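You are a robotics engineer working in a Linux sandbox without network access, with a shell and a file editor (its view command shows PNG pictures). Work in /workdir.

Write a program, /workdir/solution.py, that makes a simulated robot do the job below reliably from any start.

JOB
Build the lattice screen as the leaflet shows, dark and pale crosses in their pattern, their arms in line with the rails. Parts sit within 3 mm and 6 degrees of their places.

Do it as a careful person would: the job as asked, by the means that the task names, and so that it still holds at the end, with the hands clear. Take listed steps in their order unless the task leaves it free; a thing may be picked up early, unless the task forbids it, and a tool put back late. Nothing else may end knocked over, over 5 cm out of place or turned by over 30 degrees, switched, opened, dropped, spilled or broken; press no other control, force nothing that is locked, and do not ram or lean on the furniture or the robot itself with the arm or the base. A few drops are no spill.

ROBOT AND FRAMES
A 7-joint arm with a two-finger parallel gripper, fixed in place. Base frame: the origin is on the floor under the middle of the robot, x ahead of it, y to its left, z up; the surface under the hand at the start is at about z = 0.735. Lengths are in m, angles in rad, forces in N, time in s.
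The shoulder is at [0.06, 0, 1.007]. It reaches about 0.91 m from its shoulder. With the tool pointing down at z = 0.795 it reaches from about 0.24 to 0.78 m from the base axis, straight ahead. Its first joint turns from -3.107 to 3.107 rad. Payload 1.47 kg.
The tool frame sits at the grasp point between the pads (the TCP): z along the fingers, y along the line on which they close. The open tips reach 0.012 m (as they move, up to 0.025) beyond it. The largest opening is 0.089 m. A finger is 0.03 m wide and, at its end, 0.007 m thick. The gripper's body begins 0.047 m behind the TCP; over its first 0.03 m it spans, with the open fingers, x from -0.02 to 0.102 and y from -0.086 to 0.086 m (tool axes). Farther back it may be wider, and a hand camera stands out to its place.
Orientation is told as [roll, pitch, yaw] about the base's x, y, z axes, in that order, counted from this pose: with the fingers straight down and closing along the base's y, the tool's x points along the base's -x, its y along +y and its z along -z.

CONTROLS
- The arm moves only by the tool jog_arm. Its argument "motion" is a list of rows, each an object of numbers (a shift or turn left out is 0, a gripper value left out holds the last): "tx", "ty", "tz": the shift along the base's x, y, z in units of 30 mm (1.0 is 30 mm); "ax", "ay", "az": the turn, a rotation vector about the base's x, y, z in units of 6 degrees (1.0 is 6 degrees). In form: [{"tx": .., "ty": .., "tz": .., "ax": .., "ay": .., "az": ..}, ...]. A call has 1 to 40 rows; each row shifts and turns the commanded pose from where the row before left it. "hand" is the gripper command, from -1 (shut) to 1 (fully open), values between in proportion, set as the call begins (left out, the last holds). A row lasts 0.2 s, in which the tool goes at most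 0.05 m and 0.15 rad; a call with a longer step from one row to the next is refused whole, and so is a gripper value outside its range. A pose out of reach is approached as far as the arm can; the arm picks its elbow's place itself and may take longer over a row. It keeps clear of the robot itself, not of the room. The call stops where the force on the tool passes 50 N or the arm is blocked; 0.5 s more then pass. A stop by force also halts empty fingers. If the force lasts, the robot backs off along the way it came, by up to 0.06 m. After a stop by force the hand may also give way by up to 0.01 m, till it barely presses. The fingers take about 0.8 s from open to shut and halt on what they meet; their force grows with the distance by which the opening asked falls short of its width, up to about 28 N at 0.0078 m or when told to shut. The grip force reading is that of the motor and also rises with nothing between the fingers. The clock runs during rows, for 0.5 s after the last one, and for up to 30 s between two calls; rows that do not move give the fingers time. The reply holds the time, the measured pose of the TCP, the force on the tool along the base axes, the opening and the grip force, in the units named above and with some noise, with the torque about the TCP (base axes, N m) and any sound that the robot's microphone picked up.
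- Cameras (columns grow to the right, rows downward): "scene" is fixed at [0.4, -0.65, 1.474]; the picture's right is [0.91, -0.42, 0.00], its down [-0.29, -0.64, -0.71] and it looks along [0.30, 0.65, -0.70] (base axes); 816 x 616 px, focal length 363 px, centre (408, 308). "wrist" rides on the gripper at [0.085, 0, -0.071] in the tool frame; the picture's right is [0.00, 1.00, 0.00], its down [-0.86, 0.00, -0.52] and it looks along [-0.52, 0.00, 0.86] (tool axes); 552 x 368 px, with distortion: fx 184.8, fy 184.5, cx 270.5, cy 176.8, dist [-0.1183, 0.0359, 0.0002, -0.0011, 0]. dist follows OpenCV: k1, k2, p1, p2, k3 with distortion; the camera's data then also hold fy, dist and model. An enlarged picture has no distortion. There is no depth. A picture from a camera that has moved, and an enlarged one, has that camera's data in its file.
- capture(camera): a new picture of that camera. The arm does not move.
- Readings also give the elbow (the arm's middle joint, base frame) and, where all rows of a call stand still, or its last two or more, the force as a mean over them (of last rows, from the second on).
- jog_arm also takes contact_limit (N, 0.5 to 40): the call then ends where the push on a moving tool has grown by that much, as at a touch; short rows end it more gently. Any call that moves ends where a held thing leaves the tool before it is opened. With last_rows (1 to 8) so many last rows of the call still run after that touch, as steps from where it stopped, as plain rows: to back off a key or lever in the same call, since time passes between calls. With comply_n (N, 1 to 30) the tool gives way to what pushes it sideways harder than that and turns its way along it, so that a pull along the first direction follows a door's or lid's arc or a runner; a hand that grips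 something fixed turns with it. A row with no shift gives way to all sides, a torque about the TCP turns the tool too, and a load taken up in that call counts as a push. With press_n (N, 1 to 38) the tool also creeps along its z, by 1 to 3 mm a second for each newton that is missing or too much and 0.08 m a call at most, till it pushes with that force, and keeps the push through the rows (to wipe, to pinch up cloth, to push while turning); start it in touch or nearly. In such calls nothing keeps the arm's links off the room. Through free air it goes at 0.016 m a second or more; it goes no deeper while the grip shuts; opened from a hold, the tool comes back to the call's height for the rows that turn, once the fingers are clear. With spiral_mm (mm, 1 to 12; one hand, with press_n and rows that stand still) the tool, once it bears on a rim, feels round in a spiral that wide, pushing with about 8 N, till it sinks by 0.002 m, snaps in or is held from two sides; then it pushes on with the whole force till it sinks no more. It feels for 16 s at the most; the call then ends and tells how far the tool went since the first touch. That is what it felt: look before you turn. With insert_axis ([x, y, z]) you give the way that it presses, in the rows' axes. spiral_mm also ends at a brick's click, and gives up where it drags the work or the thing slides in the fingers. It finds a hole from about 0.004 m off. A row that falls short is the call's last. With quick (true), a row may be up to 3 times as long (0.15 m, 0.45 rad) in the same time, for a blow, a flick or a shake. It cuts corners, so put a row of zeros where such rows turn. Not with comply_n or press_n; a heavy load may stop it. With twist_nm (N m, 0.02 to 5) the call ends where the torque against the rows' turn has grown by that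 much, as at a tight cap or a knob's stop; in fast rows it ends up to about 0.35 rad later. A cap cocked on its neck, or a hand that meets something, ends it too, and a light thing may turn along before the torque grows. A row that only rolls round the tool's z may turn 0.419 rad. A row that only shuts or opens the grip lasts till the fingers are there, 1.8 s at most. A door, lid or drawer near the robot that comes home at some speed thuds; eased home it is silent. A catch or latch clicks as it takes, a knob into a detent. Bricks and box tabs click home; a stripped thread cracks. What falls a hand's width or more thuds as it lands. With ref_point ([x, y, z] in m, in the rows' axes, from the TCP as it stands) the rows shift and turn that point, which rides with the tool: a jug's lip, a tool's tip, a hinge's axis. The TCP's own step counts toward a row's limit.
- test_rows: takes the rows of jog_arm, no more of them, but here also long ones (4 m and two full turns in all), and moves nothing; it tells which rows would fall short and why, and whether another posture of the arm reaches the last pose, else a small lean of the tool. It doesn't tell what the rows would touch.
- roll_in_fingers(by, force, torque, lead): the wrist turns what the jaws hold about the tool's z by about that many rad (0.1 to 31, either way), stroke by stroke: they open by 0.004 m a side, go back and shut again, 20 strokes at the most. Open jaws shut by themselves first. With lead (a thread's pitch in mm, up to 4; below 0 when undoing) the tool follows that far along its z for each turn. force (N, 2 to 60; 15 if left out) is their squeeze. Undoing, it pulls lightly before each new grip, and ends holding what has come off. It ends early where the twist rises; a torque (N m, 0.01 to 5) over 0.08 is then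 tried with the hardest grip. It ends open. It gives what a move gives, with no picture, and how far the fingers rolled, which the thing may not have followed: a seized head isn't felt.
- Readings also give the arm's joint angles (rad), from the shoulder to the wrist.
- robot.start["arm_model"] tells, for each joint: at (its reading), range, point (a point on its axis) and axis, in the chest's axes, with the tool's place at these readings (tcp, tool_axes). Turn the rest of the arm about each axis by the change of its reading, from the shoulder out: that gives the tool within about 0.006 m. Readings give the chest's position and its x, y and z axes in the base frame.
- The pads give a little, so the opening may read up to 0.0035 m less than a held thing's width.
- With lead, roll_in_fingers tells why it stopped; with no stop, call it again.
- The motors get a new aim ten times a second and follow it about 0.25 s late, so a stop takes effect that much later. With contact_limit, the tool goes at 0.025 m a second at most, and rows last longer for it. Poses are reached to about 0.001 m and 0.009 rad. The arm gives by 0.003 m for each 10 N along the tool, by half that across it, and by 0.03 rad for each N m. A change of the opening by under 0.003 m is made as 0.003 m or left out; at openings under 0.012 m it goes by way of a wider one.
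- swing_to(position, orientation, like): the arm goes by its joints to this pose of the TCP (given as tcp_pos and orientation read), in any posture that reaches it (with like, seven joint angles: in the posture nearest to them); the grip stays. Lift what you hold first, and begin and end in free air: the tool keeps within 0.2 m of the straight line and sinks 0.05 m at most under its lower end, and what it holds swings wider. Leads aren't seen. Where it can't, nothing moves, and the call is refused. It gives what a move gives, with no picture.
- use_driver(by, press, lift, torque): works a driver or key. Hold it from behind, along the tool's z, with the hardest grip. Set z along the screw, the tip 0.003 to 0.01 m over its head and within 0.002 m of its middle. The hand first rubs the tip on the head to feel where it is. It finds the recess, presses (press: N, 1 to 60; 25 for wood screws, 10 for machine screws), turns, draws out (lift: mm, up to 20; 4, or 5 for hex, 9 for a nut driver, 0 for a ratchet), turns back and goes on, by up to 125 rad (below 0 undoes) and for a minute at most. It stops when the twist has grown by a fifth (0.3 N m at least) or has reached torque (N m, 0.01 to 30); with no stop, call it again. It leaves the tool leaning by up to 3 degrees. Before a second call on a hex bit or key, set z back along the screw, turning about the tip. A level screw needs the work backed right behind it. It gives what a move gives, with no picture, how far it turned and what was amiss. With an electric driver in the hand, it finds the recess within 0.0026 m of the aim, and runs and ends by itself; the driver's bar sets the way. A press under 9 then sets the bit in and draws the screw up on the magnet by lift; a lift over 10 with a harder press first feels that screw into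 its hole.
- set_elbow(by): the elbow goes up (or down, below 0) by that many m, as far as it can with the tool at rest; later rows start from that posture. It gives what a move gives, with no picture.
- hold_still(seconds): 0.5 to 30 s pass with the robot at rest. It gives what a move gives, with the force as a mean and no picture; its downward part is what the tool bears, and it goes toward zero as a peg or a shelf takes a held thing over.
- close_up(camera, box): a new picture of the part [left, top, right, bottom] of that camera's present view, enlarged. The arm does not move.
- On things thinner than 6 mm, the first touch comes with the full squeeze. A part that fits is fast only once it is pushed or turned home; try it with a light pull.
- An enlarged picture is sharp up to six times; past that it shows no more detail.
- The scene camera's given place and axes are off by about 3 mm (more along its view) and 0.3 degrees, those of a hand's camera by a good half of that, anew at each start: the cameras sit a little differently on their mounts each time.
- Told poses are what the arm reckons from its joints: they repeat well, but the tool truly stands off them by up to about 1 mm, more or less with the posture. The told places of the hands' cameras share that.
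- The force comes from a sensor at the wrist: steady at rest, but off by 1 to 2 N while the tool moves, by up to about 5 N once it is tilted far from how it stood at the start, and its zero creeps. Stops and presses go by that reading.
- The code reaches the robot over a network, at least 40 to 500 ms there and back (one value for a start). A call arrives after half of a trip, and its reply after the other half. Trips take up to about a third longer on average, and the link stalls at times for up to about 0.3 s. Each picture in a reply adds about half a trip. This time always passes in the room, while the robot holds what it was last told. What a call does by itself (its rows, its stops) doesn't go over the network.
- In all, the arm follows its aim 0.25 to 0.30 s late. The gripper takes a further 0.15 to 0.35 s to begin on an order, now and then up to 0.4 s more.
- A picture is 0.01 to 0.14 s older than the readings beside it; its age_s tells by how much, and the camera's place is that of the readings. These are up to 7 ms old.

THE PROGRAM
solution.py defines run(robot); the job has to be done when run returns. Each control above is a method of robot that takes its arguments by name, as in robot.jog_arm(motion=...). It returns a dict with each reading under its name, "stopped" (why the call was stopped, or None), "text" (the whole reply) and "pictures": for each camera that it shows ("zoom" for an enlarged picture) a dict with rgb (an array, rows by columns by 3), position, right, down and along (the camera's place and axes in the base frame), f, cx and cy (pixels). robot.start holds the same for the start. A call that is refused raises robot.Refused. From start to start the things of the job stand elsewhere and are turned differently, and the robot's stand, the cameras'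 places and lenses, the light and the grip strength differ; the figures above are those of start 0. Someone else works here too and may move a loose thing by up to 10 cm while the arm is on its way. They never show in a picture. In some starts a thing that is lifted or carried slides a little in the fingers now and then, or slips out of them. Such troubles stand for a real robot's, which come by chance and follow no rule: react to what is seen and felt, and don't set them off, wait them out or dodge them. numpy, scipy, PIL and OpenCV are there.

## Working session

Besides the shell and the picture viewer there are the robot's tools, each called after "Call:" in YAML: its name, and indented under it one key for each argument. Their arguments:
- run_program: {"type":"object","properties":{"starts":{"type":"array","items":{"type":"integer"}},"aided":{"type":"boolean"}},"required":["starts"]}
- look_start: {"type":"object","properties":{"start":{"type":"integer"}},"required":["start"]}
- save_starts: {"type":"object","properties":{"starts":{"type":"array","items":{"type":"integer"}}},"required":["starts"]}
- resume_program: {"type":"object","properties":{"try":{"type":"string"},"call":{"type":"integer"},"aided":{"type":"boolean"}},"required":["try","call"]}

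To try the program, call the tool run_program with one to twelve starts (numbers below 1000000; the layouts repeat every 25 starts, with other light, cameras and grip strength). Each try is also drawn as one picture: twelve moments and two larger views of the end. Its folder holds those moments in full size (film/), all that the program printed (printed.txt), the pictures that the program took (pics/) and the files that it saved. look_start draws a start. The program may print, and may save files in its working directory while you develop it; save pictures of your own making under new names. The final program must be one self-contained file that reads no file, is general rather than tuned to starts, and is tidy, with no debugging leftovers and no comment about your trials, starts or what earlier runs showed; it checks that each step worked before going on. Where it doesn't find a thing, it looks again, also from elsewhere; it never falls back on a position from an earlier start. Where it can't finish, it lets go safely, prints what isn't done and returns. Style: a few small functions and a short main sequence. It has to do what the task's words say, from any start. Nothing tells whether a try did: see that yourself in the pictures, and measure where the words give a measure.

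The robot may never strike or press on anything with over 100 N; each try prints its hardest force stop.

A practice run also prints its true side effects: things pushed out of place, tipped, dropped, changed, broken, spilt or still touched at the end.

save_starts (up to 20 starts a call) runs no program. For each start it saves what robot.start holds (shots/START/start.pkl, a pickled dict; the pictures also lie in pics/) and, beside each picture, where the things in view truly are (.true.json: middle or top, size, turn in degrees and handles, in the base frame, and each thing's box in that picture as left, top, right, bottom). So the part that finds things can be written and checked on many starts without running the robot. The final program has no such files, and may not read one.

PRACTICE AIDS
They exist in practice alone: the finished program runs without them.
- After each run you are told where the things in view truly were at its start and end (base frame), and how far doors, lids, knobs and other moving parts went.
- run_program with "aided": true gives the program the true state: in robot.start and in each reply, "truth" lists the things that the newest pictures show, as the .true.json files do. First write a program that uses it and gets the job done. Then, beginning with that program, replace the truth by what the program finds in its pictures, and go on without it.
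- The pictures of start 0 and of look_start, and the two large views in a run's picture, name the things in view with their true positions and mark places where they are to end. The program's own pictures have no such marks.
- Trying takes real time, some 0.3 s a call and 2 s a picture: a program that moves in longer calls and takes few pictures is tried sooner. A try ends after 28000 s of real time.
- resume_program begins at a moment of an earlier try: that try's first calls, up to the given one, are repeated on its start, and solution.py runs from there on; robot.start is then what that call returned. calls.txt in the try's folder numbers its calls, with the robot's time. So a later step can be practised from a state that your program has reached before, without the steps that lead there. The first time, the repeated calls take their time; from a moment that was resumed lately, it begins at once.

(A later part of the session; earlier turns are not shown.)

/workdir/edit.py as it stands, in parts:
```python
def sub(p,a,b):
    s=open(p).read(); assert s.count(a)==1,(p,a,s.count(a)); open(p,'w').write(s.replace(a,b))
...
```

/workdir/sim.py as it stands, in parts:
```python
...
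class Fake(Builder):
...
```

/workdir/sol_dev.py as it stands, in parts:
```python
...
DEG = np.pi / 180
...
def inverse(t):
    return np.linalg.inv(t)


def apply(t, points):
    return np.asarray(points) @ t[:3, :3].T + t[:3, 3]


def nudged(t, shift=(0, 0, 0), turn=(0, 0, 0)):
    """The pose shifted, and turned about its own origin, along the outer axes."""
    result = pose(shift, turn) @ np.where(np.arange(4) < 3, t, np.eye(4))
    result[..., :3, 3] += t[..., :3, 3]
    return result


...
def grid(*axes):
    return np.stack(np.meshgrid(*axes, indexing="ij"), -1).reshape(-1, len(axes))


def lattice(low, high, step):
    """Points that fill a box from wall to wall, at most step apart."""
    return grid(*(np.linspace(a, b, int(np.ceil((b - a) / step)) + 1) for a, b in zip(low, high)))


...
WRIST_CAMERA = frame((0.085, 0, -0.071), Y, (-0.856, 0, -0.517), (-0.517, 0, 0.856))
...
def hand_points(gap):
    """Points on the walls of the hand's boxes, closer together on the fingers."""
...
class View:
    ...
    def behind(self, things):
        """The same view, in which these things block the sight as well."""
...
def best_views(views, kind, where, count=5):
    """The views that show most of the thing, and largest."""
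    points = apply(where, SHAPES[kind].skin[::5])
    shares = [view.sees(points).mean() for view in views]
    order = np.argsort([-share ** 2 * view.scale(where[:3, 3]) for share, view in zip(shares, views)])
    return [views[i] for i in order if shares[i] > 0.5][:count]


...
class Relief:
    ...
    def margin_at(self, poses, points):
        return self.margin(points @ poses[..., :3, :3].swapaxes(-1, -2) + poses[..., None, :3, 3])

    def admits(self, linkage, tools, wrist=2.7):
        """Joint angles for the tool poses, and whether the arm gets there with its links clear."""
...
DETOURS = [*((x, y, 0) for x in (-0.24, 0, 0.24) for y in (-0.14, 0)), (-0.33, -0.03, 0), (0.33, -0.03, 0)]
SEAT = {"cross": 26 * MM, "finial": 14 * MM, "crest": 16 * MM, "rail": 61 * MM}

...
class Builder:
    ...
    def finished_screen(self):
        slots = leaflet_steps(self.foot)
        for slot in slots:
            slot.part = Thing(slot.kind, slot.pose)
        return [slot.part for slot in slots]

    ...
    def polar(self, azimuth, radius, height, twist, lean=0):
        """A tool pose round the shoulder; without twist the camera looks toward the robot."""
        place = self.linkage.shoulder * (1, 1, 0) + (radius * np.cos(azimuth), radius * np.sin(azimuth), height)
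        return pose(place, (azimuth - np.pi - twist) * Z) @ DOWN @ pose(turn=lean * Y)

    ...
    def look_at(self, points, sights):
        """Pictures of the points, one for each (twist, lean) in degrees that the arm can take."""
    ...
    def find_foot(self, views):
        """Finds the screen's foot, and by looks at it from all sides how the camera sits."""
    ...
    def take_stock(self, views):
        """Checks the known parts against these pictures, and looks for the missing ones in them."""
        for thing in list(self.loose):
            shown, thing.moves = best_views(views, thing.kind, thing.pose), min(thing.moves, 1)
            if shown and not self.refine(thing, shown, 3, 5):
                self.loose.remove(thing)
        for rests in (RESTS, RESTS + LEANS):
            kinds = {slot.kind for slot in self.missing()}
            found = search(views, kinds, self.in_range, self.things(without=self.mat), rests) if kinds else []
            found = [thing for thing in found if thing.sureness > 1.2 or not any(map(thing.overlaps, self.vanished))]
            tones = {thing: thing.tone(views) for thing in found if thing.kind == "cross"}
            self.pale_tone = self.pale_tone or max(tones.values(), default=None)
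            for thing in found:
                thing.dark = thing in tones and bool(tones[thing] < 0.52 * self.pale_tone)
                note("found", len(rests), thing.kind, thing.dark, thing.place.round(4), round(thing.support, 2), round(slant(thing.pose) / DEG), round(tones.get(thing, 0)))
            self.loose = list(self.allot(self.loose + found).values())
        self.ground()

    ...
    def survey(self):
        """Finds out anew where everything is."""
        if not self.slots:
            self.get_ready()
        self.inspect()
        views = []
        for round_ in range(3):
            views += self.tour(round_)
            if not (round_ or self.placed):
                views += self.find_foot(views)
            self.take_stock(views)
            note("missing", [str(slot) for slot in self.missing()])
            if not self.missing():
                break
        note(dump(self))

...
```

View /workdir/runs/025_start2017/film.png

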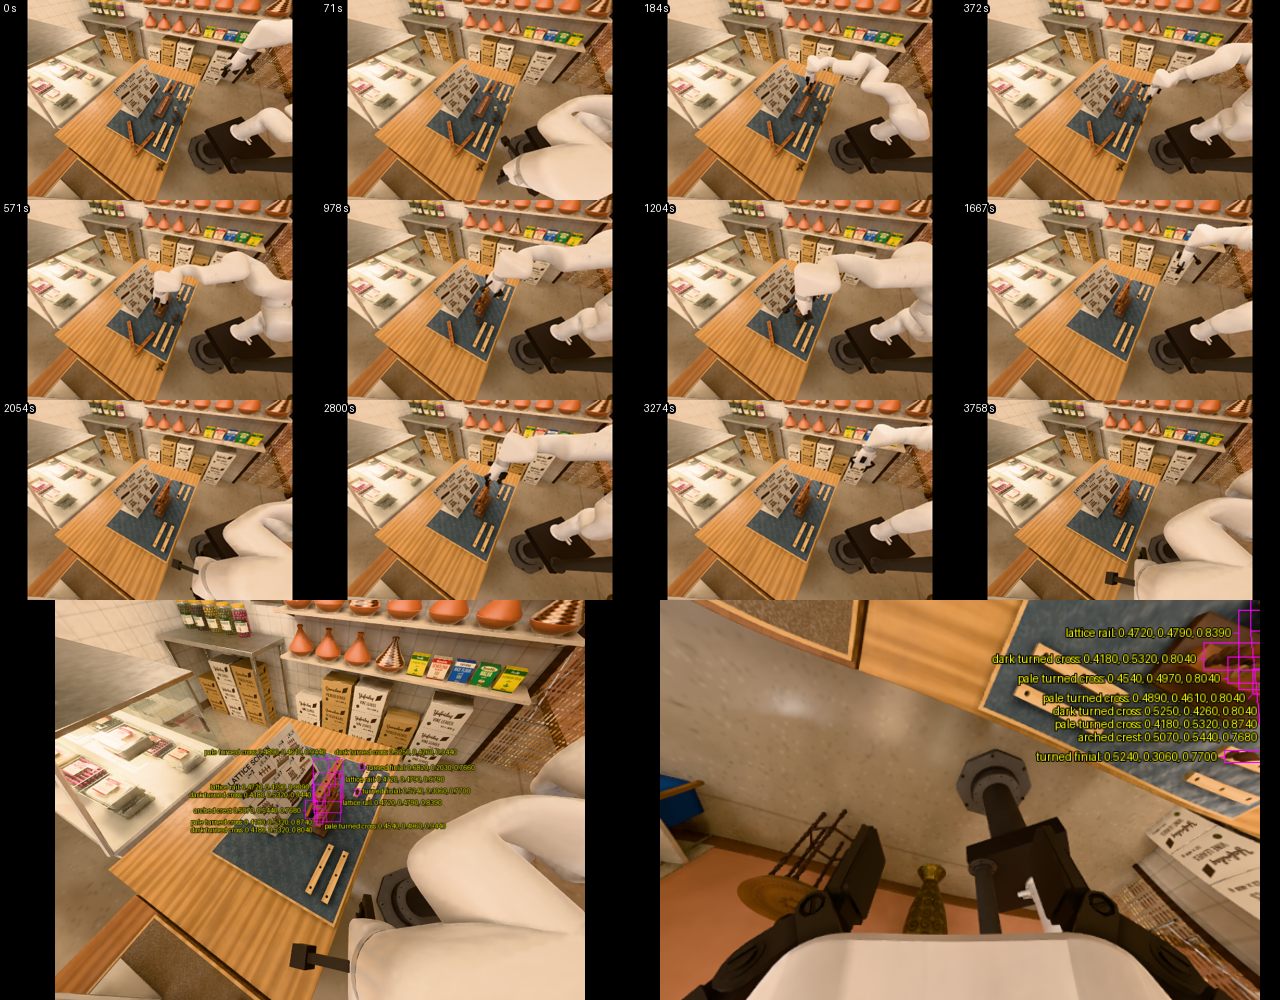

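```bash
cd /workdir; sed -n 1,125p src/b_vision.py; cat src/c_arm.py | sed -n 1,144p
```

```text
# ---------------------------------------------------------------- pictures

def sample(image, pixels):
    """The image's values at these pixels, zero outside it."""
    flat = pixels.reshape(-1, 2).astype(np.float32)
    padded = np.pad(flat, ((0, -len(flat) % 1024 or 1024), (0, 0))).reshape(-1, 1024, 2)
    values = cv2.remap(image, padded, None, cv2.INTER_LINEAR).reshape(padded.size // 2, -1)
    return values[:len(flat)].reshape(pixels.shape[:-1] + values.shape[1:])


class View:
    """An undistorted picture of the hand camera with its edge strengths."""

    mount = np.eye(4)       # how the camera truly sits, against its told place

    def __init__(self, rgb, told, f, centre, free):
        """free tells for each pixel how far ahead of the camera the hand blocks the sight."""
        self.told, self.f, self.centre, self.free = told, f, centre, free.astype(np.float32)
        self.rgb = np.round(rgb).astype(np.uint8)
        level = cv2.GaussianBlur(rgb.mean(axis=2), (0, 0), 4)[..., None] + 25
        gx, gy = (cv2.Sobel(rgb, cv2.CV_32F, *d) / (8 * level) for d in ((1, 0), (0, 1)))
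        self.tensor = np.dstack([(gx * gx - gy * gy).sum(2), 2 * (gx * gy).sum(2),
                                 (gx * gx + gy * gy).sum(2)])
        self.faint = max(0.015 ** 2, 6 * np.quantile(self.tensor[..., 2], 0.3))
        self.spreads = {}

    @classmethod
    def taken(cls, picture, gap):
        told = frame(picture["position"], picture["right"], picture["down"], picture["along"])
        told[:3, :3] = Rotation.from_matrix(told[:3, :3]).as_matrix()
        f, centre = picture["f"], np.array([picture["cx"], picture["cy"]]) - 0.5
        height, width = picture["rgb"].shape[:2]
        pixels = grid(np.arange(1.5, height, 4), np.arange(1.5, width, 4))[:, ::-1]
        rays = np.c_[(pixels - centre) / f, np.ones(len(pixels))] @ WRIST_CAMERA[:3, :3].T + 1e-9
        walls = hand_boxes(gap)[:-2] + np.array([-MM, MM]) - WRIST_CAMERA[:3, 3, None]
        hits = walls / rays[:, None, :, None]
        enter, leave = hits.min(axis=3).max(axis=2), hits.max(axis=3).min(axis=2)
        free = np.where((enter < leave) & (enter > 0), enter, 9).min(axis=1).reshape(-1, (width + 2) // 4)
        free = cv2.resize(free, (width, height), interpolation=cv2.INTER_NEAREST)
        free[:3] = free[-3:] = free[:, :3] = free[:, -3:] = 0
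        rgb = cv2.GaussianBlur(picture["rgb"].astype(np.float32), (0, 0), 0.8)
        return cls(rgb, told, f, centre, cv2.erode(free, np.ones((3, 3))))

    def plumb(self, height, step):
        """The same sight by a camera that looks straight down, with pixels of step metres there."""
        eye = self.camera[:3, 3]
        upright = frame(eye, X, -Y, -Z)
        f, half = (eye[2] - height) / step, int(1.4 * (eye[2] - height) / step)
        offsets = (grid(*[np.arange(2 * half)] * 2)[:, ::-1] - half).reshape(2 * half, -1, 2)
        pixels = self.project(apply(upright, np.dstack([offsets / f, np.ones(offsets.shape[:2])])))
        free = sample(self.free, pixels)[..., 0] * (np.linalg.norm(offsets, axis=2) < half)
        x, y, w, h = cv2.boundingRect((free > 1).astype(np.uint8))
        part = np.s_[y:y + h, x:x + w]
        rgb = cv2.remap(np.float32(self.rgb), pixels[part].astype(np.float32), None, cv2.INTER_LINEAR,
                        borderMode=cv2.BORDER_REPLICATE)
        view = View(rgb, upright @ inverse(View.mount), f, half - np.array([x, y]), free[part])
        view.faint = self.faint * (self.f / f) ** 2
        return view

    def behind(self, things):
        """The same view, in which these things block the sight as well."""
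        view = copy.copy(self)
        view.spreads = {}
        for thing in things:
            local = apply(inverse(self.camera) @ thing.pose, thing.shape.points)
            pixels = np.round(self.pixels(local)).astype(int)
            shown = ((pixels >= 0) & (pixels < self.free.shape[::-1])).all(axis=1) & (local[:, 2] > 0.02)
            if shown.any():
                depth = np.full_like(self.free, 9)
                np.minimum.at(depth, tuple(pixels[shown].T[::-1]), local[shown, 2].astype(np.float32) + 3 * MM)
                width = 2 * round(1.6 * MM * self.f / np.median(local[shown, 2])) + 1
                view.free = np.minimum(view.free, cv2.erode(depth, np.ones((width, width))))
        return view

    @property
    def camera(self):
        return self.told @ View.mount

    def pixels(self, local):
        return self.centre + self.f * local[..., :2] / np.maximum(local[..., 2:], 1e-3)

    def project(self, points):
        return self.pixels(apply(inverse(self.camera), points))

    def sees(self, points):
        local = apply(inverse(self.camera), points)
        return sample(self.free, self.pixels(local))[..., 0] > np.maximum(local[..., 2], 0.01)

    def scale(self, point):
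        """Pixels to a metre at that point."""
        return self.f / max(apply(inverse(self.camera), point)[2], 0.02)

    def answers(self, slack):
        """For each of eight directions, how clearly such an edge lies within slack pixels."""
        slack = int(np.clip(round(slack), 0, 12))
        if slack not in self.spreads:
            energy, free = self.tensor[..., 2:] + 1e-12, self.free[..., None] > 1
            angles = np.arange(8) * np.pi / 4
            aligned = self.tensor[..., :2] @ np.float32([np.cos(angles), np.sin(angles)]) / energy
            edges = np.maximum(2 * aligned - 1, 0) * energy / (energy + 1.5 * self.faint) * free
            disc = cv2.getStructuringElement(cv2.MORPH_ELLIPSE, (2 * slack + 1,) * 2)
            spread = cv2.GaussianBlur(cv2.dilate(edges.astype(np.float32), disc), (0, 0), 0.5 + 0.4 * slack)
            spread -= 0.9 * cv2.blur(spread, (9 + 4 * slack,) * 2)
            self.spreads[slack] = (100 * spread * free).astype(np.int8).transpose(2, 0, 1)
        return self.spreads[slack]


def picture_normals(points, tangents):
    """Unit normals in the picture of edges that are given in the camera's frame."""
    along = tangents[..., :2] * points[..., 2:] - points[..., :2] * tangents[..., 2:]
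    return unit(np.stack([-along[..., 1], along[..., 0]], -1))


def doubled(normals):
    x, y = normals[..., 0], normals[..., 1]
    return np.stack([x * x - y * y, 2 * x * y], -1)


def match_edges(view, shape, where, reach):
    """Seeks the picture's edge across each outline sample, up to reach metres off.

    Gives the samples in the camera's frame, how each pixel offset changes with its sample's
    place, the offsets found, and their clearness from 0 to 1.


# ---------------------------------------------------------------- arm

class Linkage:
    """The arm's kinematics, with the elbow up, the wrist bent down and as little swivel as may be."""

    MAST = (-0.115, 0.164)      # the upright pole on the robot's pedestal

    def __init__(self, start):
        model = start["arm_model"]
        chest = frame(start["chest position"], *start["chest axes"])
        self.at, self.range = np.array(model["at"]), np.array(model["range"])
        self.points = apply(chest, model["point"])
        self.axes = unit(np.array(model["axis"]) @ chest[:3, :3].T)
        self.tool = chest @ frame(model["tcp"], *model["tool_axes"])
        self.shoulder = self.points[0]

    def forward(self, angles):
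        """Tool poses, and the points and axes of the joints, for rows of joint angles."""
        link, points, axes = pose(np.zeros((len(angles), 3))), [], []
        for point, axis, turn in zip(self.points, self.axes, (angles - self.at).T):
            points.append(link[:, :3, :3] @ point + link[:, :3, 3])
            axes.append(link[:, :3, :3] @ axis)
            link = link @ pose(point, turn[:, None] * axis) @ pose(-point)
        return link @ self.tool, np.stack(points, 1), np.stack(axes, 1)

    def solve(self, tools):
        """Joint angles for tool poses, and whether each lies well within reach."""
        place = tools[:, :3, 3] - 0.2 * tools[:, :3, 2] - self.shoulder
        azimuth = np.arctan2(place[:, 1], place[:, 0])
        angles = np.tile([0, 0.3, 0, 1.6, 0, 1.3, 0], (len(tools), 1))
        angles[:, 0] = azimuth
        angles[:, 6] = azimuth - np.arctan2(tools[:, 1, 0] + tools[:, 0, 1], tools[:, 0, 0] - tools[:, 1, 1])
        ease = np.array([0, 0, 2e-5, 0, 4e-6, 0, 0])
        for _ in range(14):
            reached, points, axes = self.forward(angles)
            turn = Rotation.from_matrix(tools[:, :3, :3] @ reached[:, :3, :3].transpose(0, 2, 1))
            error = np.c_[tools[:, :3, 3] - reached[:, :3, 3], 0.3 * turn.as_rotvec()]
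            slopes = np.dstack([np.cross(axes, reached[:, None, :3, 3] - points), 0.3 * axes])
            step = np.linalg.solve(slopes @ slopes.transpose(0, 2, 1) + np.diag(ease + 1e-5),
                                   slopes @ error[..., None] - (ease * angles)[..., None])[..., 0]
            angles += step / np.maximum(1, abs(step).max(axis=1, keepdims=True) / 0.5)
            angles[:, 3] = np.maximum(angles[:, 3], 0.45)
        angles[:, 6] = (angles[:, 6] + np.pi) % (2 * np.pi) - np.pi
        within = (angles > self.range[:, 0] + 0.06) & (angles < self.range[:, 1] - 0.06)
        within[:, [2, 4]] &= abs(angles[:, [2, 4]]) < (0.7, 2)
        within[:, 5] &= angles[:, 5] > 0.1
        links = np.linspace(points[:, [0, 3]], points[:, [3, 5]], 20)
        clear = (np.linalg.norm(links[..., :2] - self.MAST, axis=-1) > (0.138, 0.125)).all(axis=(0, 2))
        return angles, within.all(axis=1) & clear & (np.linalg.norm(error, axis=1) < MM)


def portions(poses, most):
    return np.array_split(np.array(poses), -(-len(poses) // most))


class Mishap(Exception):
    """Something is not as it was thought to be; the robot has to look again."""


class Arm:
    """Moves the robot and takes pictures with its hand camera."""

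    def __init__(self, robot):
        self.robot, self.linkage = robot, Linkage(robot.start)
        self.read(robot.start)
        self.aim = self.tool

    def read(self, reply):
        self.reply, self.gap = reply, reply["finger_gap"]
        turn = Rotation.from_euler("xyz", reply["orientation"]).as_rotvec()
        self.tool = pose(reply["tcp_pos"], turn) @ DOWN
        note("   ", reply["clock"], reply["tcp_pos"], reply["orientation"], "F", reply["force"], "gap", self.gap, "j", reply["joint angles"][2], reply["joint angles"][6], reply["stopped"])

    def follow(self, poses, **options):
        """Goes through the poses, one to a row; tells whether nothing stopped the arm."""
        poses = [step for a, b in zip([self.aim, *poses], poses) for step in between(a, b, 48 * MM, 0.145)]
        for chunk in portions(poses, 40):
            steps = [difference(a, b) for a, b in zip([self.aim, *chunk], chunk)]
            rows = [dict(zip(("tx", "ty", "tz", "ax", "ay", "az"),
                             np.r_[shift / 0.03, turn / (6 * DEG)].tolist())) for shift, turn in steps]
            self.read(self.robot.jog_arm(motion=rows, **options))
            if self.reply["stopped"]:
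                self.aim = self.tool
                return False
            self.aim = chunk[-1]
        return True

    def glide(self, target, pace=20 * MM, rest=1, **options):
        """Goes straight to the target by pace metres a row; tells whether nothing stopped it."""
        return self.follow(between(self.aim, target, pace, 0.1) + [target] * rest, **options)

    def reached(self, target):
        return near(self.tool, target, 2 * MM, 1.2 * DEG)

    def move(self, target, **options):
        """Goes straight to the target through free air, and makes sure that it is there."""
        for _ in range(3):
            if not self.glide(target, **options):
                break
            if self.reached(target):
                return
            self.aim = self.tool
        raise Mishap(f"the arm did not reach its aim: {self.reply['stopped']}")

    def swing(self, target):
        """Goes by the joints to the target, in the posture that the plans count on."""
        turn = Rotation.from_matrix((target @ inverse(DOWN))[:3, :3])
        with suppress(self.robot.Refused):
            self.read(self.robot.swing_to(position=target[:3, 3].tolist(), orientation=turn.as_euler("xyz").tolist(),
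                                          like=self.linkage.solve(target[None])[0][0].tolist()))
            self.aim = target if self.reached(target) else self.tool
            note("swung", (np.concatenate(difference(target, self.tool)) * 1000).round(1))

    def straighten(self, is_free):
        """Undoes the swivel that the elbow takes on in long moves, if the hand's way is free."""
        now = np.array(self.reply["joint angles"])
        (plain,), (possible,) = self.linkage.solve(self.aim[None])
        beside_mast = max(now[0], plain[0]) > 1.6
        if possible and abs(now - plain).max() > (0.1 if beside_mast else 0.4):
            way = self.linkage.forward(np.linspace(now, plain, 30))[0]
            note("swivel", (now - plain).round(2), plain.round(2), round(np.ptp(way[:, :3, 3], axis=0).max(), 3), is_free(way))
            if is_free(way):
                self.swing(self.aim)

    def grip(self, gap):
        hand = float(np.clip(gap / 0.0444 - 1, -1, 1))
        self.follow([self.aim], hand=hand)

    def picture(self, box):
        return View.taken(self.robot.close_up(camera="wrist", box=box)["pictures"]["zoom"], self.gap)

    def picture_of(self, points):
        """An enlarged picture that shows as many of the points as it can."""
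        local = apply(inverse(self.tool @ WRIST_CAMERA), points)
        flat = local[:, :2] / np.maximum(local[:, 2:], 0.02)
        flat /= np.maximum(1, np.linalg.norm(flat, axis=1, keepdims=True) / 1.5)
        square = (flat ** 2).sum(axis=1, keepdims=True)
        pixels = (270.5, 176.8) + 184.7 * flat * (1 - 0.118 * square + 0.036 * square ** 2)
        size = np.array([552, 368])
        half = size / 2 * np.clip(((np.ptp(pixels, axis=0) + 12) / size).max(), 0.17, 0.85)
        middle = np.clip((pixels.min(axis=0) + pixels.max(axis=0)) / 2, half + 1, size - half - 1)
        return self.picture(np.r_[middle - half, middle + half].tolist())
```

```bash
cd /workdir; cat sim.py; cat edit.py; cat final.py; cat build.sh
```

```text
"""Offline planning harness: kinematic stand-in for the robot, perfect vision."""
import sys, pickle, time, os, numpy as np, cv2
import sol_dev as S
from sol_dev import *
import ut
def layout(s):
    if os.path.exists(f'lay{s}.pkl'): return pickle.load(open(f'lay{s}.pkl','rb'))
    L,_=pickle.load(open(f'found{s}.pkl','rb')); tr=ut.truth(s); out=[]; n={}
    for kind,T,sup in L:
        if kind.endswith('rack') or (kind!='foot' and sup<SURE[kind]): continue
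        dark=False
        if kind=='cross':
            t=min(tr,key=lambda t:np.linalg.norm(T[:3,3]-t['centre'])); dark=t['name'].startswith('dark')
        out.append((kind,T,dark))
    return out
class FakeArm(Arm):
    def __init__(self,start):
        self.linkage=Linkage(start); self.tool=self.aim=pose(start['tcp_pos'])@DOWN; self.gap=0.089; self.reply={'stopped':None,'force':[0,0,0]}; self.rows=0
    def follow(self,poses,**o):
        self.tool=self.aim=np.array(poses[-1]); self.rows+=len(poses); return True
    def straighten(self,f): pass
    def grip(self,gap): self.gap=max(gap,getattr(self,'width',0)) if gap<0.088 else gap
    def picture_of(self,p): return None
class Fake(Builder):
    def __init__(self,s):
        start=pickle.load(open(f'shots/{s%25 if s%25<12 else 0}/start.pkl','rb'))
        Arm0=S.Arm; S.Arm=lambda robot:FakeArm(start); Builder.__init__(self,None); S.Arm=Arm0
        L=layout(s); self.set_foot(L[0][1]); self.slots=leaflet_steps(self.foot); self.story=[]
        for k,T,d in L[1:]:
            t=Thing(k,T,1,d)
            if any(sl.takes(t) for sl in self.missing()): self.loose.append(t)
        self.ground()
    def survey(self): pass
    def set_down(self): t=self.held; self.held=None; t.pose=self.was; self.loose.append(t)
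    def refine(self,*a,**k): return True
    def look_at_held(self,*a,**k): self.held.pose=self.arm.tool@self.in_hand
    def lower(self,goal,*a,**k): self.arm.follow([goal@inverse(self.in_hand)]); return True
    def pick(self,thing,where,way):
        self.was=where; self.arm.width=way.width; m=leeway(self.relief(without=thing),where@way.tool,way)
        self.story.append(f"{thing.kind[:3]}{'' if way.firm else '*'}{slant(where@way.tool)/DEG:.0f}/{m*1000:.0f}")
        return Builder.pick(self,thing,where,way)
    def let_go(self,where):
        m=leeway(self.relief(),self.arm.tool,self.grasp)
        self.story[-1]+=f">{'S' if abs(apply(inverse(self.foot.pose),where[:3,3])[:2]).max()<0.08 and where[2,3]>0.79 else 'P'}{slant(self.arm.tool)/DEG:.0f}/{m*1000:.0f}"
        t=self.held; Builder.let_go(self,where)
        if t.kind=='rail' and slant(where)>0.3: t.pose=levelled(nudged(where,(self.mat.place[2]+0.009-where[2,3])*Z),X)
def top(b,tools=(),px=1100,centre=None,span=1.1):
    im=np.full((px*3//5,px,3),235,np.uint8); I=inverse(b.foot.pose); c=np.array([0,0.05]) if centre is None else apply(I,centre)[:2]
    items=[(t.points,{'mat':(200,210,220),'leaflet':(250,250,250),'rack':(220,200,140),'long rack':(220,200,140),'foot':(150,110,80),'rail':(190,120,70),'crest':(200,60,60),'finial':(60,140,60),'cross':(70,40,20) if t.dark else (240,170,60)}[t.kind]) for t in b.things()]
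    items+=[(apply(T,hand_points(g)),(0,0,255)) for T,g in tools]
    for P,col in sorted(items,key=lambda it:it[0][:,2].mean()):
        q=(apply(I,P)[:,:2]-c)*(1,-1)*px/span+(px/2,px*0.3)
        for x,y in np.unique(q.astype(int),axis=0): cv2.circle(im,(int(x),int(y)),0 if col==(0,0,255) else max(1,int(0.0015*px/span)),col,-1)
    return im
if __name__=='__main__':
    for s in eval(sys.argv[1]):
        t=time.time(); b=Fake(s); msg=''
        if len(sys.argv)>2:
            for kind,h in (('crest',0.007),('rail',0.013)):
                th=min((x for x in b.loose if x.kind==kind),key=b.distance_from_screen); b.loose.remove(th)
                g=b.free_places(th,b.mat_places(kind,LYING)); g=[w for _,w in g if b.distance_from_screen(Thing(kind,w))>0.13]; th.pose=g[np.random.default_rng(s).integers(len(g))]; b.loose.append(th)
        try:
            b.build()
        except Mishap as m: msg=m
        print(s,f'{time.time()-t:.0f}s','open',len(b.open_slots()),msg,'|',*[x for x in b.story if not(x.startswith('cro0/') and '>S0' in x and not x.startswith(('cro0/2>','cro0/4>')))],flush=True)
def sub(p,a,b):
    s=open(p).read(); assert s.count(a)==1,(p,a,s.count(a)); open(p,'w').write(s.replace(a,b))
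def span(p,a,z,b):
    s=open(p).read(); assert s.count(a)==1,(p,a,s.count(a)); i=s.index(a); j=s.index(z,i) if z else len(s); open(p,'w').write(s[:i]+b+s[j:])
A,B,C,D,E,F,Zd=['src/'+n+'.py' for n in 'a_geometry b_vision c_arm d_find e_plan f_build z_dev'.split()]
import glob,re
src=''.join(open(p).read() for p in sorted(glob.glob('src/[a-y]_*.py')))
src=''.join(l for l in src.splitlines(True) if not l.strip().startswith('note('))
assert 'note(' not in src and 'show(' not in src
open('sol_final.py','w').write(src.rstrip()+'\n'); compile(src,'f','exec')
#!/bin/bash
cd /workdir; cat src/[a-z]_*.py > sol_dev.py
```

```bash
cd /workdir; cat > t_behind.py <<'E'
from sim import *
P0=lattice((-0.13,0.03,-0.02),(0.13,0.12,-0.01),0.02)
for s in (0,3,13,17):
    b=Fake(s); b.loose=[]
    for sl,t in zip(b.slots[:15],b.finished_screen()): sl.part=t
    relief=b.relief(); P=apply(b.foot.pose,P0); middle=(P.min(0)+P.max(0))/2; x,y,_=middle-b.linkage.shoulder
    print(s,'r',np.linalg.norm((b.foot.place-b.linkage.shoulder)[:2]).round(3))
    for twist in (-90,-60,-30,0,30,60,90):
        row=[]
        for lean in (-30,0,15,30,45,60):
            tool=b.polar(np.arctan2(y,x),0,0,twist*DEG,lean*DEG); cam=tool@WRIST_CAMERA
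            tools=np.array([nudged(tool,middle-cam[:3,3]-d*cam[:3,2]) for d in (0.22,0.26,0.3,0.34,0.38)])
            free=relief.admits(b.linkage,tools)[1]&(relief.margin_at(tools,hand_points(0.09))>0.02)
            if free.any():
                c=apply(inverse(b.foot.pose),(tools[free.argmax()]@WRIST_CAMERA)[:3,3]); row.append(f"{lean}:{(c*100).round().astype(int)}")
        print('  ',twist,*row)
E
OMP_NUM_THREADS=1 python t_behind.py
```

```text
0 r 0.532
   -90 -30:[-26   5  13] 15:[-11   7  35] 30:[-1  7 36] 60:[14  9 25]
   -60 0:[-16  15  28] 15:[-10  12  35] 30:[-1  8 36]
   -30 0:[-8 19 21] 15:[-5 15 31] 30:[ 0  8 36]
   0 0:[-1 19 17] 15:[-1 16 27] 30:[ 0  8 36]
   30 0:[ 6 20 21] 15:[ 4 16 31] 30:[ 0  8 36] 60:[-8 -9 32]
   60 0:[13 16 24] 15:[ 9 13 35] 30:[ 1  8 36] 60:[-15  -3  32]
   90 -30:[26 10 13] 15:[11  8 35] 30:[ 1  8 36] 60:[-16   6  28]
3 r 0.598
   -90
   -60 15:[-10  11  35] 30:[-1  8 36] 60:[18  2 32]
   -30 15:[-6 14 31] 30:[-1  8 36] 60:[12 -6 32]
   0 0:[-3 19 17] 15:[-2 16 27] 30:[ 0  8 36]
   30 15:[ 2 15 27] 30:[ 0  8 36] 60:[ -5 -10  32]
   60 0:[10 17 21] 15:[ 7 14 31] 30:[ 1  8 36] 60:[-12  -4  28]
   90 -30:[22 13 11]
13 r 0.598
   -90
   -60 15:[-10  11  35] 30:[-1  8 36] 60:[18  2 32]
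   -30 15:[-6 14 31] 30:[-1  8 36] 60:[12 -6 32]
   0 0:[-2 19 17] 15:[-2 16 27] 30:[ 0  8 36]
   30 0:[ 3 18 17] 15:[ 2 15 27] 30:[ 0  8 36] 60:[ -5 -10  32]
   60 0:[10 17 21] 15:[ 7 14 31] 30:[ 1  8 36] 60:[-12  -4  28]
   90 -30:[22 12 11]
17 r 0.631
   -90
   -60 30:[-1  8 36]
   -30 15:[-5 15 31] 30:[ 0  8 36]
   0 15:[-1 16 27] 30:[ 0  8 36]
   30 15:[ 4 16 31] 30:[ 0  8 36] 60:[-8 -9 32]
   60 30:[ 1  8 36] 60:[-15  -3  32]
   90
```

```bash
cd /workdir; cat > /tmp/e.py <<'E'
from edit import *
sub(F,'''SEAT = {"cross"''','''BEHIND = grid((-0.14, 0.14), (0.02, 0.13), [-0.025])     # the part of the mat that the screen hides
SEAT = {"cross"''')
sub(F,'''        for thing in list(self.loose):
            shown, thing.moves = best_views(views, thing.kind, thing.pose), min(thing.moves, 1)
''','''        screened = [view.behind(self.placed) for view in views]
        for thing in list(self.loose):
            shown, thing.moves = best_views(screened, thing.kind, thing.pose), min(thing.moves, 1)
''')
sub(F,'''                views += self.find_foot(views)
''','''                views += self.find_foot(views)
            if round_ == 1 and self.placed:
                views += self.look_at(apply(self.foot.pose, BEHIND), [(30, 15), (0, 15), (-30, 15)])
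''')
E
PYTHONPATH=. python /tmp/e.py; ./build.sh; cp sol_dev.py solution.py; python -c "
import solution as s; print(s.BEHIND)"; grep -n "def grid" -A4 src/a_geometry.py; cp -r src src_v11
```

```text
[[-0.14   0.02  -0.025]
 [-0.14   0.13  -0.025]
 [ 0.14   0.02  -0.025]
 [ 0.14   0.13  -0.025]]
77:def grid(*axes):
78-    return np.stack(np.meshgrid(*axes, indexing="ij"), -1).reshape(-1, len(axes))
79-
80-
81-def lattice(low, high, step):
```

Call:
run_program:
  starts: [2017,2013,1014,1015,1016,1017]

```text
start 2017: the program ran to its end; ended at 9090 s after 5189 calls; force stops 1, the hardest at 50 N; side effects: screen dark on the floor; picture: runs/026_start2017/film.png
truly, at the start (base frame, m): dark turned cross middle [0.262, 0.403, 0.778], turned 152.0 degrees; pale turned cross middle [0.396, 0.396, 0.778], turned -170.0 degrees; pale turned cross middle [0.467, 0.209, 0.778], turned -143.0 degrees; dark turned cross middle [0.046, 0.651, 0.745], turned 15.0 degrees; lattice rail middle [0.213, 0.716, 0.753], turned -60.0 degrees; pale turned cross middle [0.599, 0.094, 0.778], turned 116.0 degrees; dark turned cross middle [0.226, 0.552, 0.778], turned -121.0 degrees; dark turned cross middle [0.304, 0.446, 0.778], turned -153.0 degrees; pale turned cross middle [0.479, 0.311, 0.778], turned 117.0 degrees; lattice rail middle [0.319, 0.803, 0.753], turned -179.0 degrees; dark turned cross middle [0.332, 0.4, 0.778], turned -127.0 degrees; pale turned cross middle [0.39, 0.286, 0.778], turned 130.0 degrees; pale turned cross middle [0.635, 0.235, 0.778], turned -47.0 degrees; dark turned cross middle [0.362, 0.612, 0.778], turned -139.0 degrees; lattice rail middle [0.659, 0.291, 0.753], turned -45.0 degrees; arched crest middle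 [0.658, 0.353, 0.768], turned 127.0 degrees
truly, at the end (base frame, m): pale turned cross middle [0.454, 0.497, 0.944], turned 136.0 degrees; pale turned cross middle [0.138, 0.599, 0.782], turned 26.0 degrees; dark turned cross middle [0.635, -0.147, 0.01], turned -18.0 degrees; lattice rail middle [0.472, 0.48, 0.839], turned 136.0 degrees; dark turned cross middle [0.526, 0.427, 0.804], turned -45.0 degrees; pale turned cross middle [0.49, 0.462, 0.804], turned 135.0 degrees; lattice rail middle [0.334, 0.687, 0.753], turned -73.0 degrees; dark turned cross middle [0.419, 0.532, 0.944], turned -44.0 degrees; pale turned cross middle [0.419, 0.532, 0.874], turned 136.0 degrees; pale turned cross middle [0.454, 0.497, 0.804], turned -45.0 degrees; dark turned cross middle [0.419, 0.532, 0.804], turned 135.0 degrees; lattice rail middle [0.472, 0.48, 0.909], turned -45.0 degrees; arched crest middle [0.622, 0.333, 0.751], turned 135.0 degrees; turned finial middle [0.525, 0.306, 0.77], turned 114.0 degrees; turned finial middle [0.682, 0.203, 0.766], turned 40.0 degrees
Looking again: no rail can be taken
Looking again: the rail is not in the fingers
Looking again: the rail is not where it was
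Looking again: the rail is not in the fingers
Looking again: the rail is not where it was
Looking again: the cross is not in the fingers
Looking again: the cross is not where it was
Looking again: the fingers met something at the cross
Looking again: the rail did not stay as it was put
Looking again: the cross has slipped
Looking again: the rail is not where it was
Looking again: no cross can be taken
Looking again: no cross can be taken
Looking again: no cross can be taken
Looking again: no cross can be taken
Looking again: no cross can be taken
Looking again: no cross can be taken
Looking again: no cross can be taken
Looking again: no cross can be taken
Not done: cross, dark cross, rail, crest, finial, finial

start 2013: the program ran to its end; ended at 3479 s after 1878 calls; force stops 0; side effects: none; picture: runs/026_start2013/film.png
truly, at the start (base frame, m): dark turned cross middle [0.146, 0.688, 0.762], turned -32.0 degrees; pale turned cross middle [0.301, 0.436, 0.778], turned 92.0 degrees; pale turned cross middle [0.267, 0.319, 0.778], turned 111.0 degrees; dark turned cross middle [0.085, 0.544, 0.778], turned -110.0 degrees; lattice rail middle [0.178, 0.701, 0.753], turned -45.0 degrees; pale turned cross middle [0.52, 0.151, 0.778], turned -77.0 degrees; dark turned cross middle [-0.003, 0.781, 0.745], turned -127.0 degrees; dark turned cross middle [0.183, 0.415, 0.778], turned -17.0 degrees; pale turned cross middle [0.257, 0.402, 0.778], turned 140.0 degrees; lattice rail middle [0.249, 0.774, 0.753], turned -42.0 degrees; dark turned cross middle [0.266, 0.502, 0.778], turned 134.0 degrees; pale turned cross middle [0.699, 0.34, 0.778], turned -147.0 degrees; pale turned cross middle [0.386, 0.378, 0.778], turned 147.0 degrees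; dark turned cross middle [0.085, 0.798, 0.769], turned -156.0 degrees; lattice rail middle [0.552, 0.296, 0.753], turned -44.0 degrees; arched crest middle [0.581, 0.362, 0.768], turned -34.0 degrees
truly, at the end (base frame, m): dark turned cross middle [0.312, 0.567, 0.804], turned -45.0 degrees; pale turned cross middle [0.383, 0.496, 0.804], turned 135.0 degrees; pale turned cross middle [0.383, 0.496, 0.944], turned 135.0 degrees; dark turned cross middle [0.419, 0.461, 0.944], turned -45.0 degrees; lattice rail middle [0.365, 0.514, 0.839], turned -45.0 degrees; pale turned cross middle [0.418, 0.461, 0.874], turned -45.0 degrees; dark turned cross middle [0.348, 0.532, 0.874], turned 134.0 degrees; dark turned cross middle [0.383, 0.497, 0.874], turned -45.0 degrees; pale turned cross middle [0.348, 0.532, 0.944], turned 135.0 degrees; lattice rail middle [0.366, 0.514, 0.909], turned -45.0 degrees; dark turned cross middle [0.418, 0.461, 0.804], turned 135.0 degrees; pale turned cross middle [0.313, 0.568, 0.874], turned 135.0 degrees; pale turned cross middle [0.348, 0.532, 0.804], turned 135.0 degrees; dark turned cross middle [0.312, 0.567, 0.944], turned 135.0 degrees; lattice rail middle [0.365, 0.514, 0.979], turned -45.0 degrees; arched crest middle [0.366, 0.514, 1.004], turned -45.0 degrees
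Looking again: no crest can be taken
Looking again: the fingers met something at the crest
Looking again: no crest can be taken
Looking again: the crest lies badly in the fingers
The screen is built.

start 1014: the program ran to its end; ended at 1571 s after 885 calls; force stops 0; side effects: none; picture: runs/026_start1014/film.png
truly, at the start (base frame, m): dark turned cross middle [0.209, 0.536, 0.778], turned 39.0 degrees; pale turned cross middle [0.638, 0.0, 0.778], turned -36.0 degrees; pale turned cross middle [0.549, 0.05, 0.778], turned -78.0 degrees; dark turned cross middle [0.259, 0.467, 0.762], turned 135.0 degrees; lattice rail middle [0.27, 0.603, 0.753], turned 137.0 degrees; pale turned cross middle [0.537, 0.233, 0.778], turned -54.0 degrees; dark turned cross middle [0.193, 0.394, 0.778], turned 106.0 degrees; dark turned cross middle [0.344, 0.359, 0.778], turned 140.0 degrees; pale turned cross middle [0.67, 0.118, 0.778], turned 94.0 degrees; lattice rail middle [0.404, 0.574, 0.753], turned -45.0 degrees; dark turned cross middle [0.456, 0.244, 0.778], turned 164.0 degrees; pale turned cross middle [0.884, 0.177, 0.778], turned 120.0 degrees; pale turned cross middle [0.624, 0.185, 0.778], turned -41.0 degrees; dark turned cross middle [0.286, 0.504, 0.778], turned -57.0 degrees; lattice rail middle [0.837, 0.088, 0.753], turned 139.0 degrees; arched crest middle [0.75, 0.243, 0.772], turned 24.0 degrees
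truly, at the end (base frame, m): dark turned cross middle [0.561, 0.32, 0.874], turned -45.0 degrees; pale turned cross middle [0.596, 0.284, 0.874], turned -45.0 degrees; pale turned cross middle [0.49, 0.39, 0.874], turned -45.0 degrees; dark turned cross middle [0.596, 0.284, 0.944], turned 135.0 degrees; lattice rail middle [0.543, 0.337, 0.839], turned 135.0 degrees; pale turned cross middle [0.525, 0.355, 0.804], turned -45.0 degrees; dark turned cross middle [0.525, 0.355, 0.874], turned 135.0 degrees; dark turned cross middle [0.596, 0.284, 0.804], turned 135.0 degrees; pale turned cross middle [0.56, 0.32, 0.804], turned 135.0 degrees; lattice rail middle [0.543, 0.337, 0.909], turned -45.0 degrees; dark turned cross middle [0.489, 0.39, 0.804], turned 135.0 degrees; pale turned cross middle [0.56, 0.32, 0.944], turned 135.0 degrees; pale turned cross middle [0.525, 0.355, 0.944], turned -45.0 degrees; dark turned cross middle [0.49, 0.391, 0.944], turned -45.0 degrees; lattice rail middle [0.543, 0.337, 0.979], turned 135.0 degrees; arched crest middle [0.543, 0.337, 1.004], turned -45.0 degrees
Looking again: experiment
Looking again: experiment
The screen is built.

start 1015: the program ran to its end; ended at 8531 s after 4678 calls; force stops 0; side effects: none; picture: runs/026_start1015/film.png
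truly, at the start (base frame, m): dark turned cross middle [0.242, 0.421, 0.778], turned -64.0 degrees; pale turned cross middle [0.448, 0.079, 0.778], turned -180.0 degrees; pale turned cross middle [0.465, 0.169, 0.778], turned 128.0 degrees; dark turned cross middle [0.055, 0.503, 0.778], turned -61.0 degrees; lattice rail middle [0.162, 0.667, 0.753], turned 142.0 degrees; pale turned cross middle [0.334, 0.368, 0.778], turned -63.0 degrees; dark turned cross middle [0.1, 0.419, 0.778], turned -56.0 degrees; dark turned cross middle [0.292, 0.286, 0.778], turned -40.0 degrees; pale turned cross middle [0.511, 0.318, 0.778], turned -138.0 degrees; lattice rail middle [0.202, 0.738, 0.753], turned -42.0 degrees; dark turned cross middle [0.136, 0.594, 0.778], turned 51.0 degrees; pale turned cross middle [0.209, 0.368, 0.778], turned 95.0 degrees; pale turned cross middle [0.712, 0.162, 0.745], turned 36.0 degrees; dark turned cross middle [0.013, 0.638, 0.778], turned 7.0 degrees; lattice rail middle [0.564, 0.182, 0.753], turned 137.0 degrees; arched crest middle [0.662, 0.332, 0.768], turned 151.0 degrees
truly, at the end (base frame, m): dark turned cross middle [0.312, 0.496, 0.804], turned -45.0 degrees; pale turned cross middle [0.463, 0.504, 0.769], turned 139.0 degrees; pale turned cross middle [0.617, 0.299, 0.782], turned -178.0 degrees; dark turned cross middle [0.374, 0.224, 0.782], turned -60.0 degrees; lattice rail middle [0.217, 0.676, 0.753], turned -136.0 degrees; pale turned cross middle [0.192, 0.496, 0.782], turned -119.0 degrees; dark turned cross middle [0.542, 0.444, 0.776], turned -45.0 degrees; dark turned cross middle [0.476, 0.214, 0.782], turned 2.0 degrees; pale turned cross middle [0.666, 0.249, 0.782], turned 13.0 degrees; lattice rail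 middle [0.462, 0.462, 0.759], turned -36.0 degrees; dark turned cross middle [0.581, 0.335, 0.782], turned -121.0 degrees; pale turned cross middle [0.136, 0.552, 0.782], turned 91.0 degrees; pale turned cross middle [0.502, 0.473, 0.772], turned 150.0 degrees; dark turned cross middle [0.423, 0.534, 0.765], turned -38.0 degrees; lattice rail middle [0.503, 0.516, 0.783], turned 140.0 degrees; arched crest middle [0.662, 0.332, 0.768], turned 151.0 degrees
Looking again: experiment
Looking again: the cross has slipped
Looking again: experiment
Looking again: the cross has slipped
Looking again: the rail did not stay as it was put
Looking again: the rail is not where it was
Looking again: no rail can be taken
Looking again: experiment
Looking again: the fingers met something at the cross
Looking again: the fingers met something at the cross
Looking again: the fingers met something at the cross
Looking again: the cross has slipped
Looking again: the cross does not come away
Looking again: the fingers met something at the cross
Looking again: the cross has slipped
Looking again: the cross is not where it was
Looking again: the fingers met something at the cross
Looking again: the fingers met something at the cross
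Not done: cross, cross, dark cross, rail, cross, dark cross, dark cross, cross, rail, dark cross, cross, cross, dark cross, rail, crest, finial, finial

start 1016: the program ran to its end; ended at 1549 s after 918 calls; force stops 0; side effects: none; picture: runs/026_start1016/film.png
truly, at the start (base frame, m): dark turned cross middle [0.199, 0.438, 0.778], turned 170.0 degrees; pale turned cross middle [0.561, 0.175, 0.778], turned 175.0 degrees; pale turned cross middle [0.465, 0.168, 0.778], turned -163.0 degrees; dark turned cross middle [0.29, 0.366, 0.778], turned 29.0 degrees; lattice rail middle [0.204, 0.581, 0.753], turned -39.0 degrees; pale turned cross middle [0.37, 0.231, 0.778], turned -132.0 degrees; dark turned cross middle [0.035, 0.547, 0.778], turned 168.0 degrees; dark turned cross middle [0.23, 0.38, 0.778], turned 8.0 degrees; pale turned cross middle [0.494, 0.238, 0.778], turned -14.0 degrees; lattice rail middle [0.232, 0.732, 0.753], turned 146.0 degrees; dark turned cross middle [0.083, 0.436, 0.778], turned 162.0 degrees; pale turned cross middle [0.504, 0.04, 0.778], turned -45.0 degrees; pale turned cross middle [0.754, 0.214, 0.778], turned -53.0 degrees; dark turned cross middle [0.045, 0.663, 0.745], turned -144.0 degrees; lattice rail middle [0.588, 0.221, 0.753], turned -45.0 degrees; arched crest middle [0.677, 0.342, 0.768], turned 40.0 degrees
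truly, at the end (base frame, m): dark turned cross middle [0.348, 0.461, 0.804], turned 135.0 degrees; pale turned cross middle [0.383, 0.426, 0.944], turned 135.0 degrees; pale turned cross middle [0.348, 0.462, 0.874], turned 134.0 degrees; dark turned cross middle [0.383, 0.426, 0.874], turned -45.0 degrees; lattice rail middle [0.401, 0.408, 0.839], turned -45.0 degrees; pale turned cross middle [0.418, 0.391, 0.804], turned -45.0 degrees; dark turned cross middle [0.418, 0.391, 0.874], turned 135.0 degrees; dark turned cross middle [0.454, 0.355, 0.804], turned -45.0 degrees; pale turned cross middle [0.383, 0.426, 0.804], turned -45.0 degrees; lattice rail middle [0.401, 0.408, 0.979], turned 135.0 degrees; dark turned cross middle [0.348, 0.461, 0.944], turned 135.0 degrees; pale turned cross middle [0.454, 0.355, 0.874], turned -45.0 degrees; pale turned cross middle [0.418, 0.391, 0.944], turned -45.0 degrees; dark turned cross middle [0.454, 0.355, 0.944], turned 135.0 degrees; lattice rail middle [0.401, 0.408, 0.909], turned -45.0 degrees; arched crest middle [0.401, 0.408, 1.004], turned -45.0 degrees
Looking again: experiment
Looking again: experiment
Looking again: experiment
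The screen is built.

start 1017: the program ran to its end; ended at 1754 s after 1081 calls; force stops 0; side effects: none; picture: runs/026_start1017/film.png
truly, at the start (base frame, m): dark turned cross middle [0.262, 0.403, 0.778], turned 152.0 degrees; pale turned cross middle [0.396, 0.396, 0.778], turned -170.0 degrees; pale turned cross middle [0.467, 0.209, 0.778], turned -143.0 degrees; dark turned cross middle [0.046, 0.651, 0.745], turned 15.0 degrees; lattice rail middle [0.213, 0.716, 0.753], turned -60.0 degrees; pale turned cross middle [0.599, 0.094, 0.778], turned 116.0 degrees; dark turned cross middle [0.226, 0.552, 0.778], turned -121.0 degrees; dark turned cross middle [0.304, 0.446, 0.778], turned -153.0 degrees; pale turned cross middle [0.479, 0.311, 0.778], turned 117.0 degrees; lattice rail middle [0.319, 0.803, 0.753], turned -179.0 degrees; dark turned cross middle [0.332, 0.4, 0.778], turned -127.0 degrees; pale turned cross middle [0.39, 0.286, 0.778], turned 130.0 degrees; pale turned cross middle [0.635, 0.235, 0.778], turned -47.0 degrees; dark turned cross middle [0.362, 0.612, 0.778], turned -139.0 degrees; lattice rail middle [0.659, 0.291, 0.753], turned -45.0 degrees; arched crest middle [0.658, 0.353, 0.768], turned 127.0 degrees
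truly, at the end (base frame, m): dark turned cross middle [0.419, 0.532, 0.944], turned 136.0 degrees; dark turned cross middle [0.525, 0.426, 0.944], turned -45.0 degrees; lattice rail middle [0.472, 0.479, 0.909], turned -45.0 degrees; pale turned cross middle [0.489, 0.461, 0.944], turned 135.0 degrees; lattice rail middle [0.319, 0.803, 0.753], turned -179.0 degrees; pale turned cross middle [0.454, 0.497, 0.944], turned 135.0 degrees; pale turned cross middle [0.418, 0.532, 0.874], turned -45.0 degrees; lattice rail middle [0.472, 0.479, 0.839], turned -45.0 degrees; arched crest middle [0.326, 0.629, 0.768], turned 135.0 degrees; turned finial middle [0.479, 0.259, 0.77], turned 137.0 degrees; turned finial middle [0.682, 0.203, 0.766], turned 40.0 degrees
Looking again: no rail can be taken
Looking again: no rail can be taken
Looking again: no rail can be taken
Looking again: no rail can be taken
Looking again: no rail can be taken
Looking again: no rail can be taken
Looking again: no rail can be taken
Looking again: no rail can be taken
Not done: rail, crest, finial, finial
```

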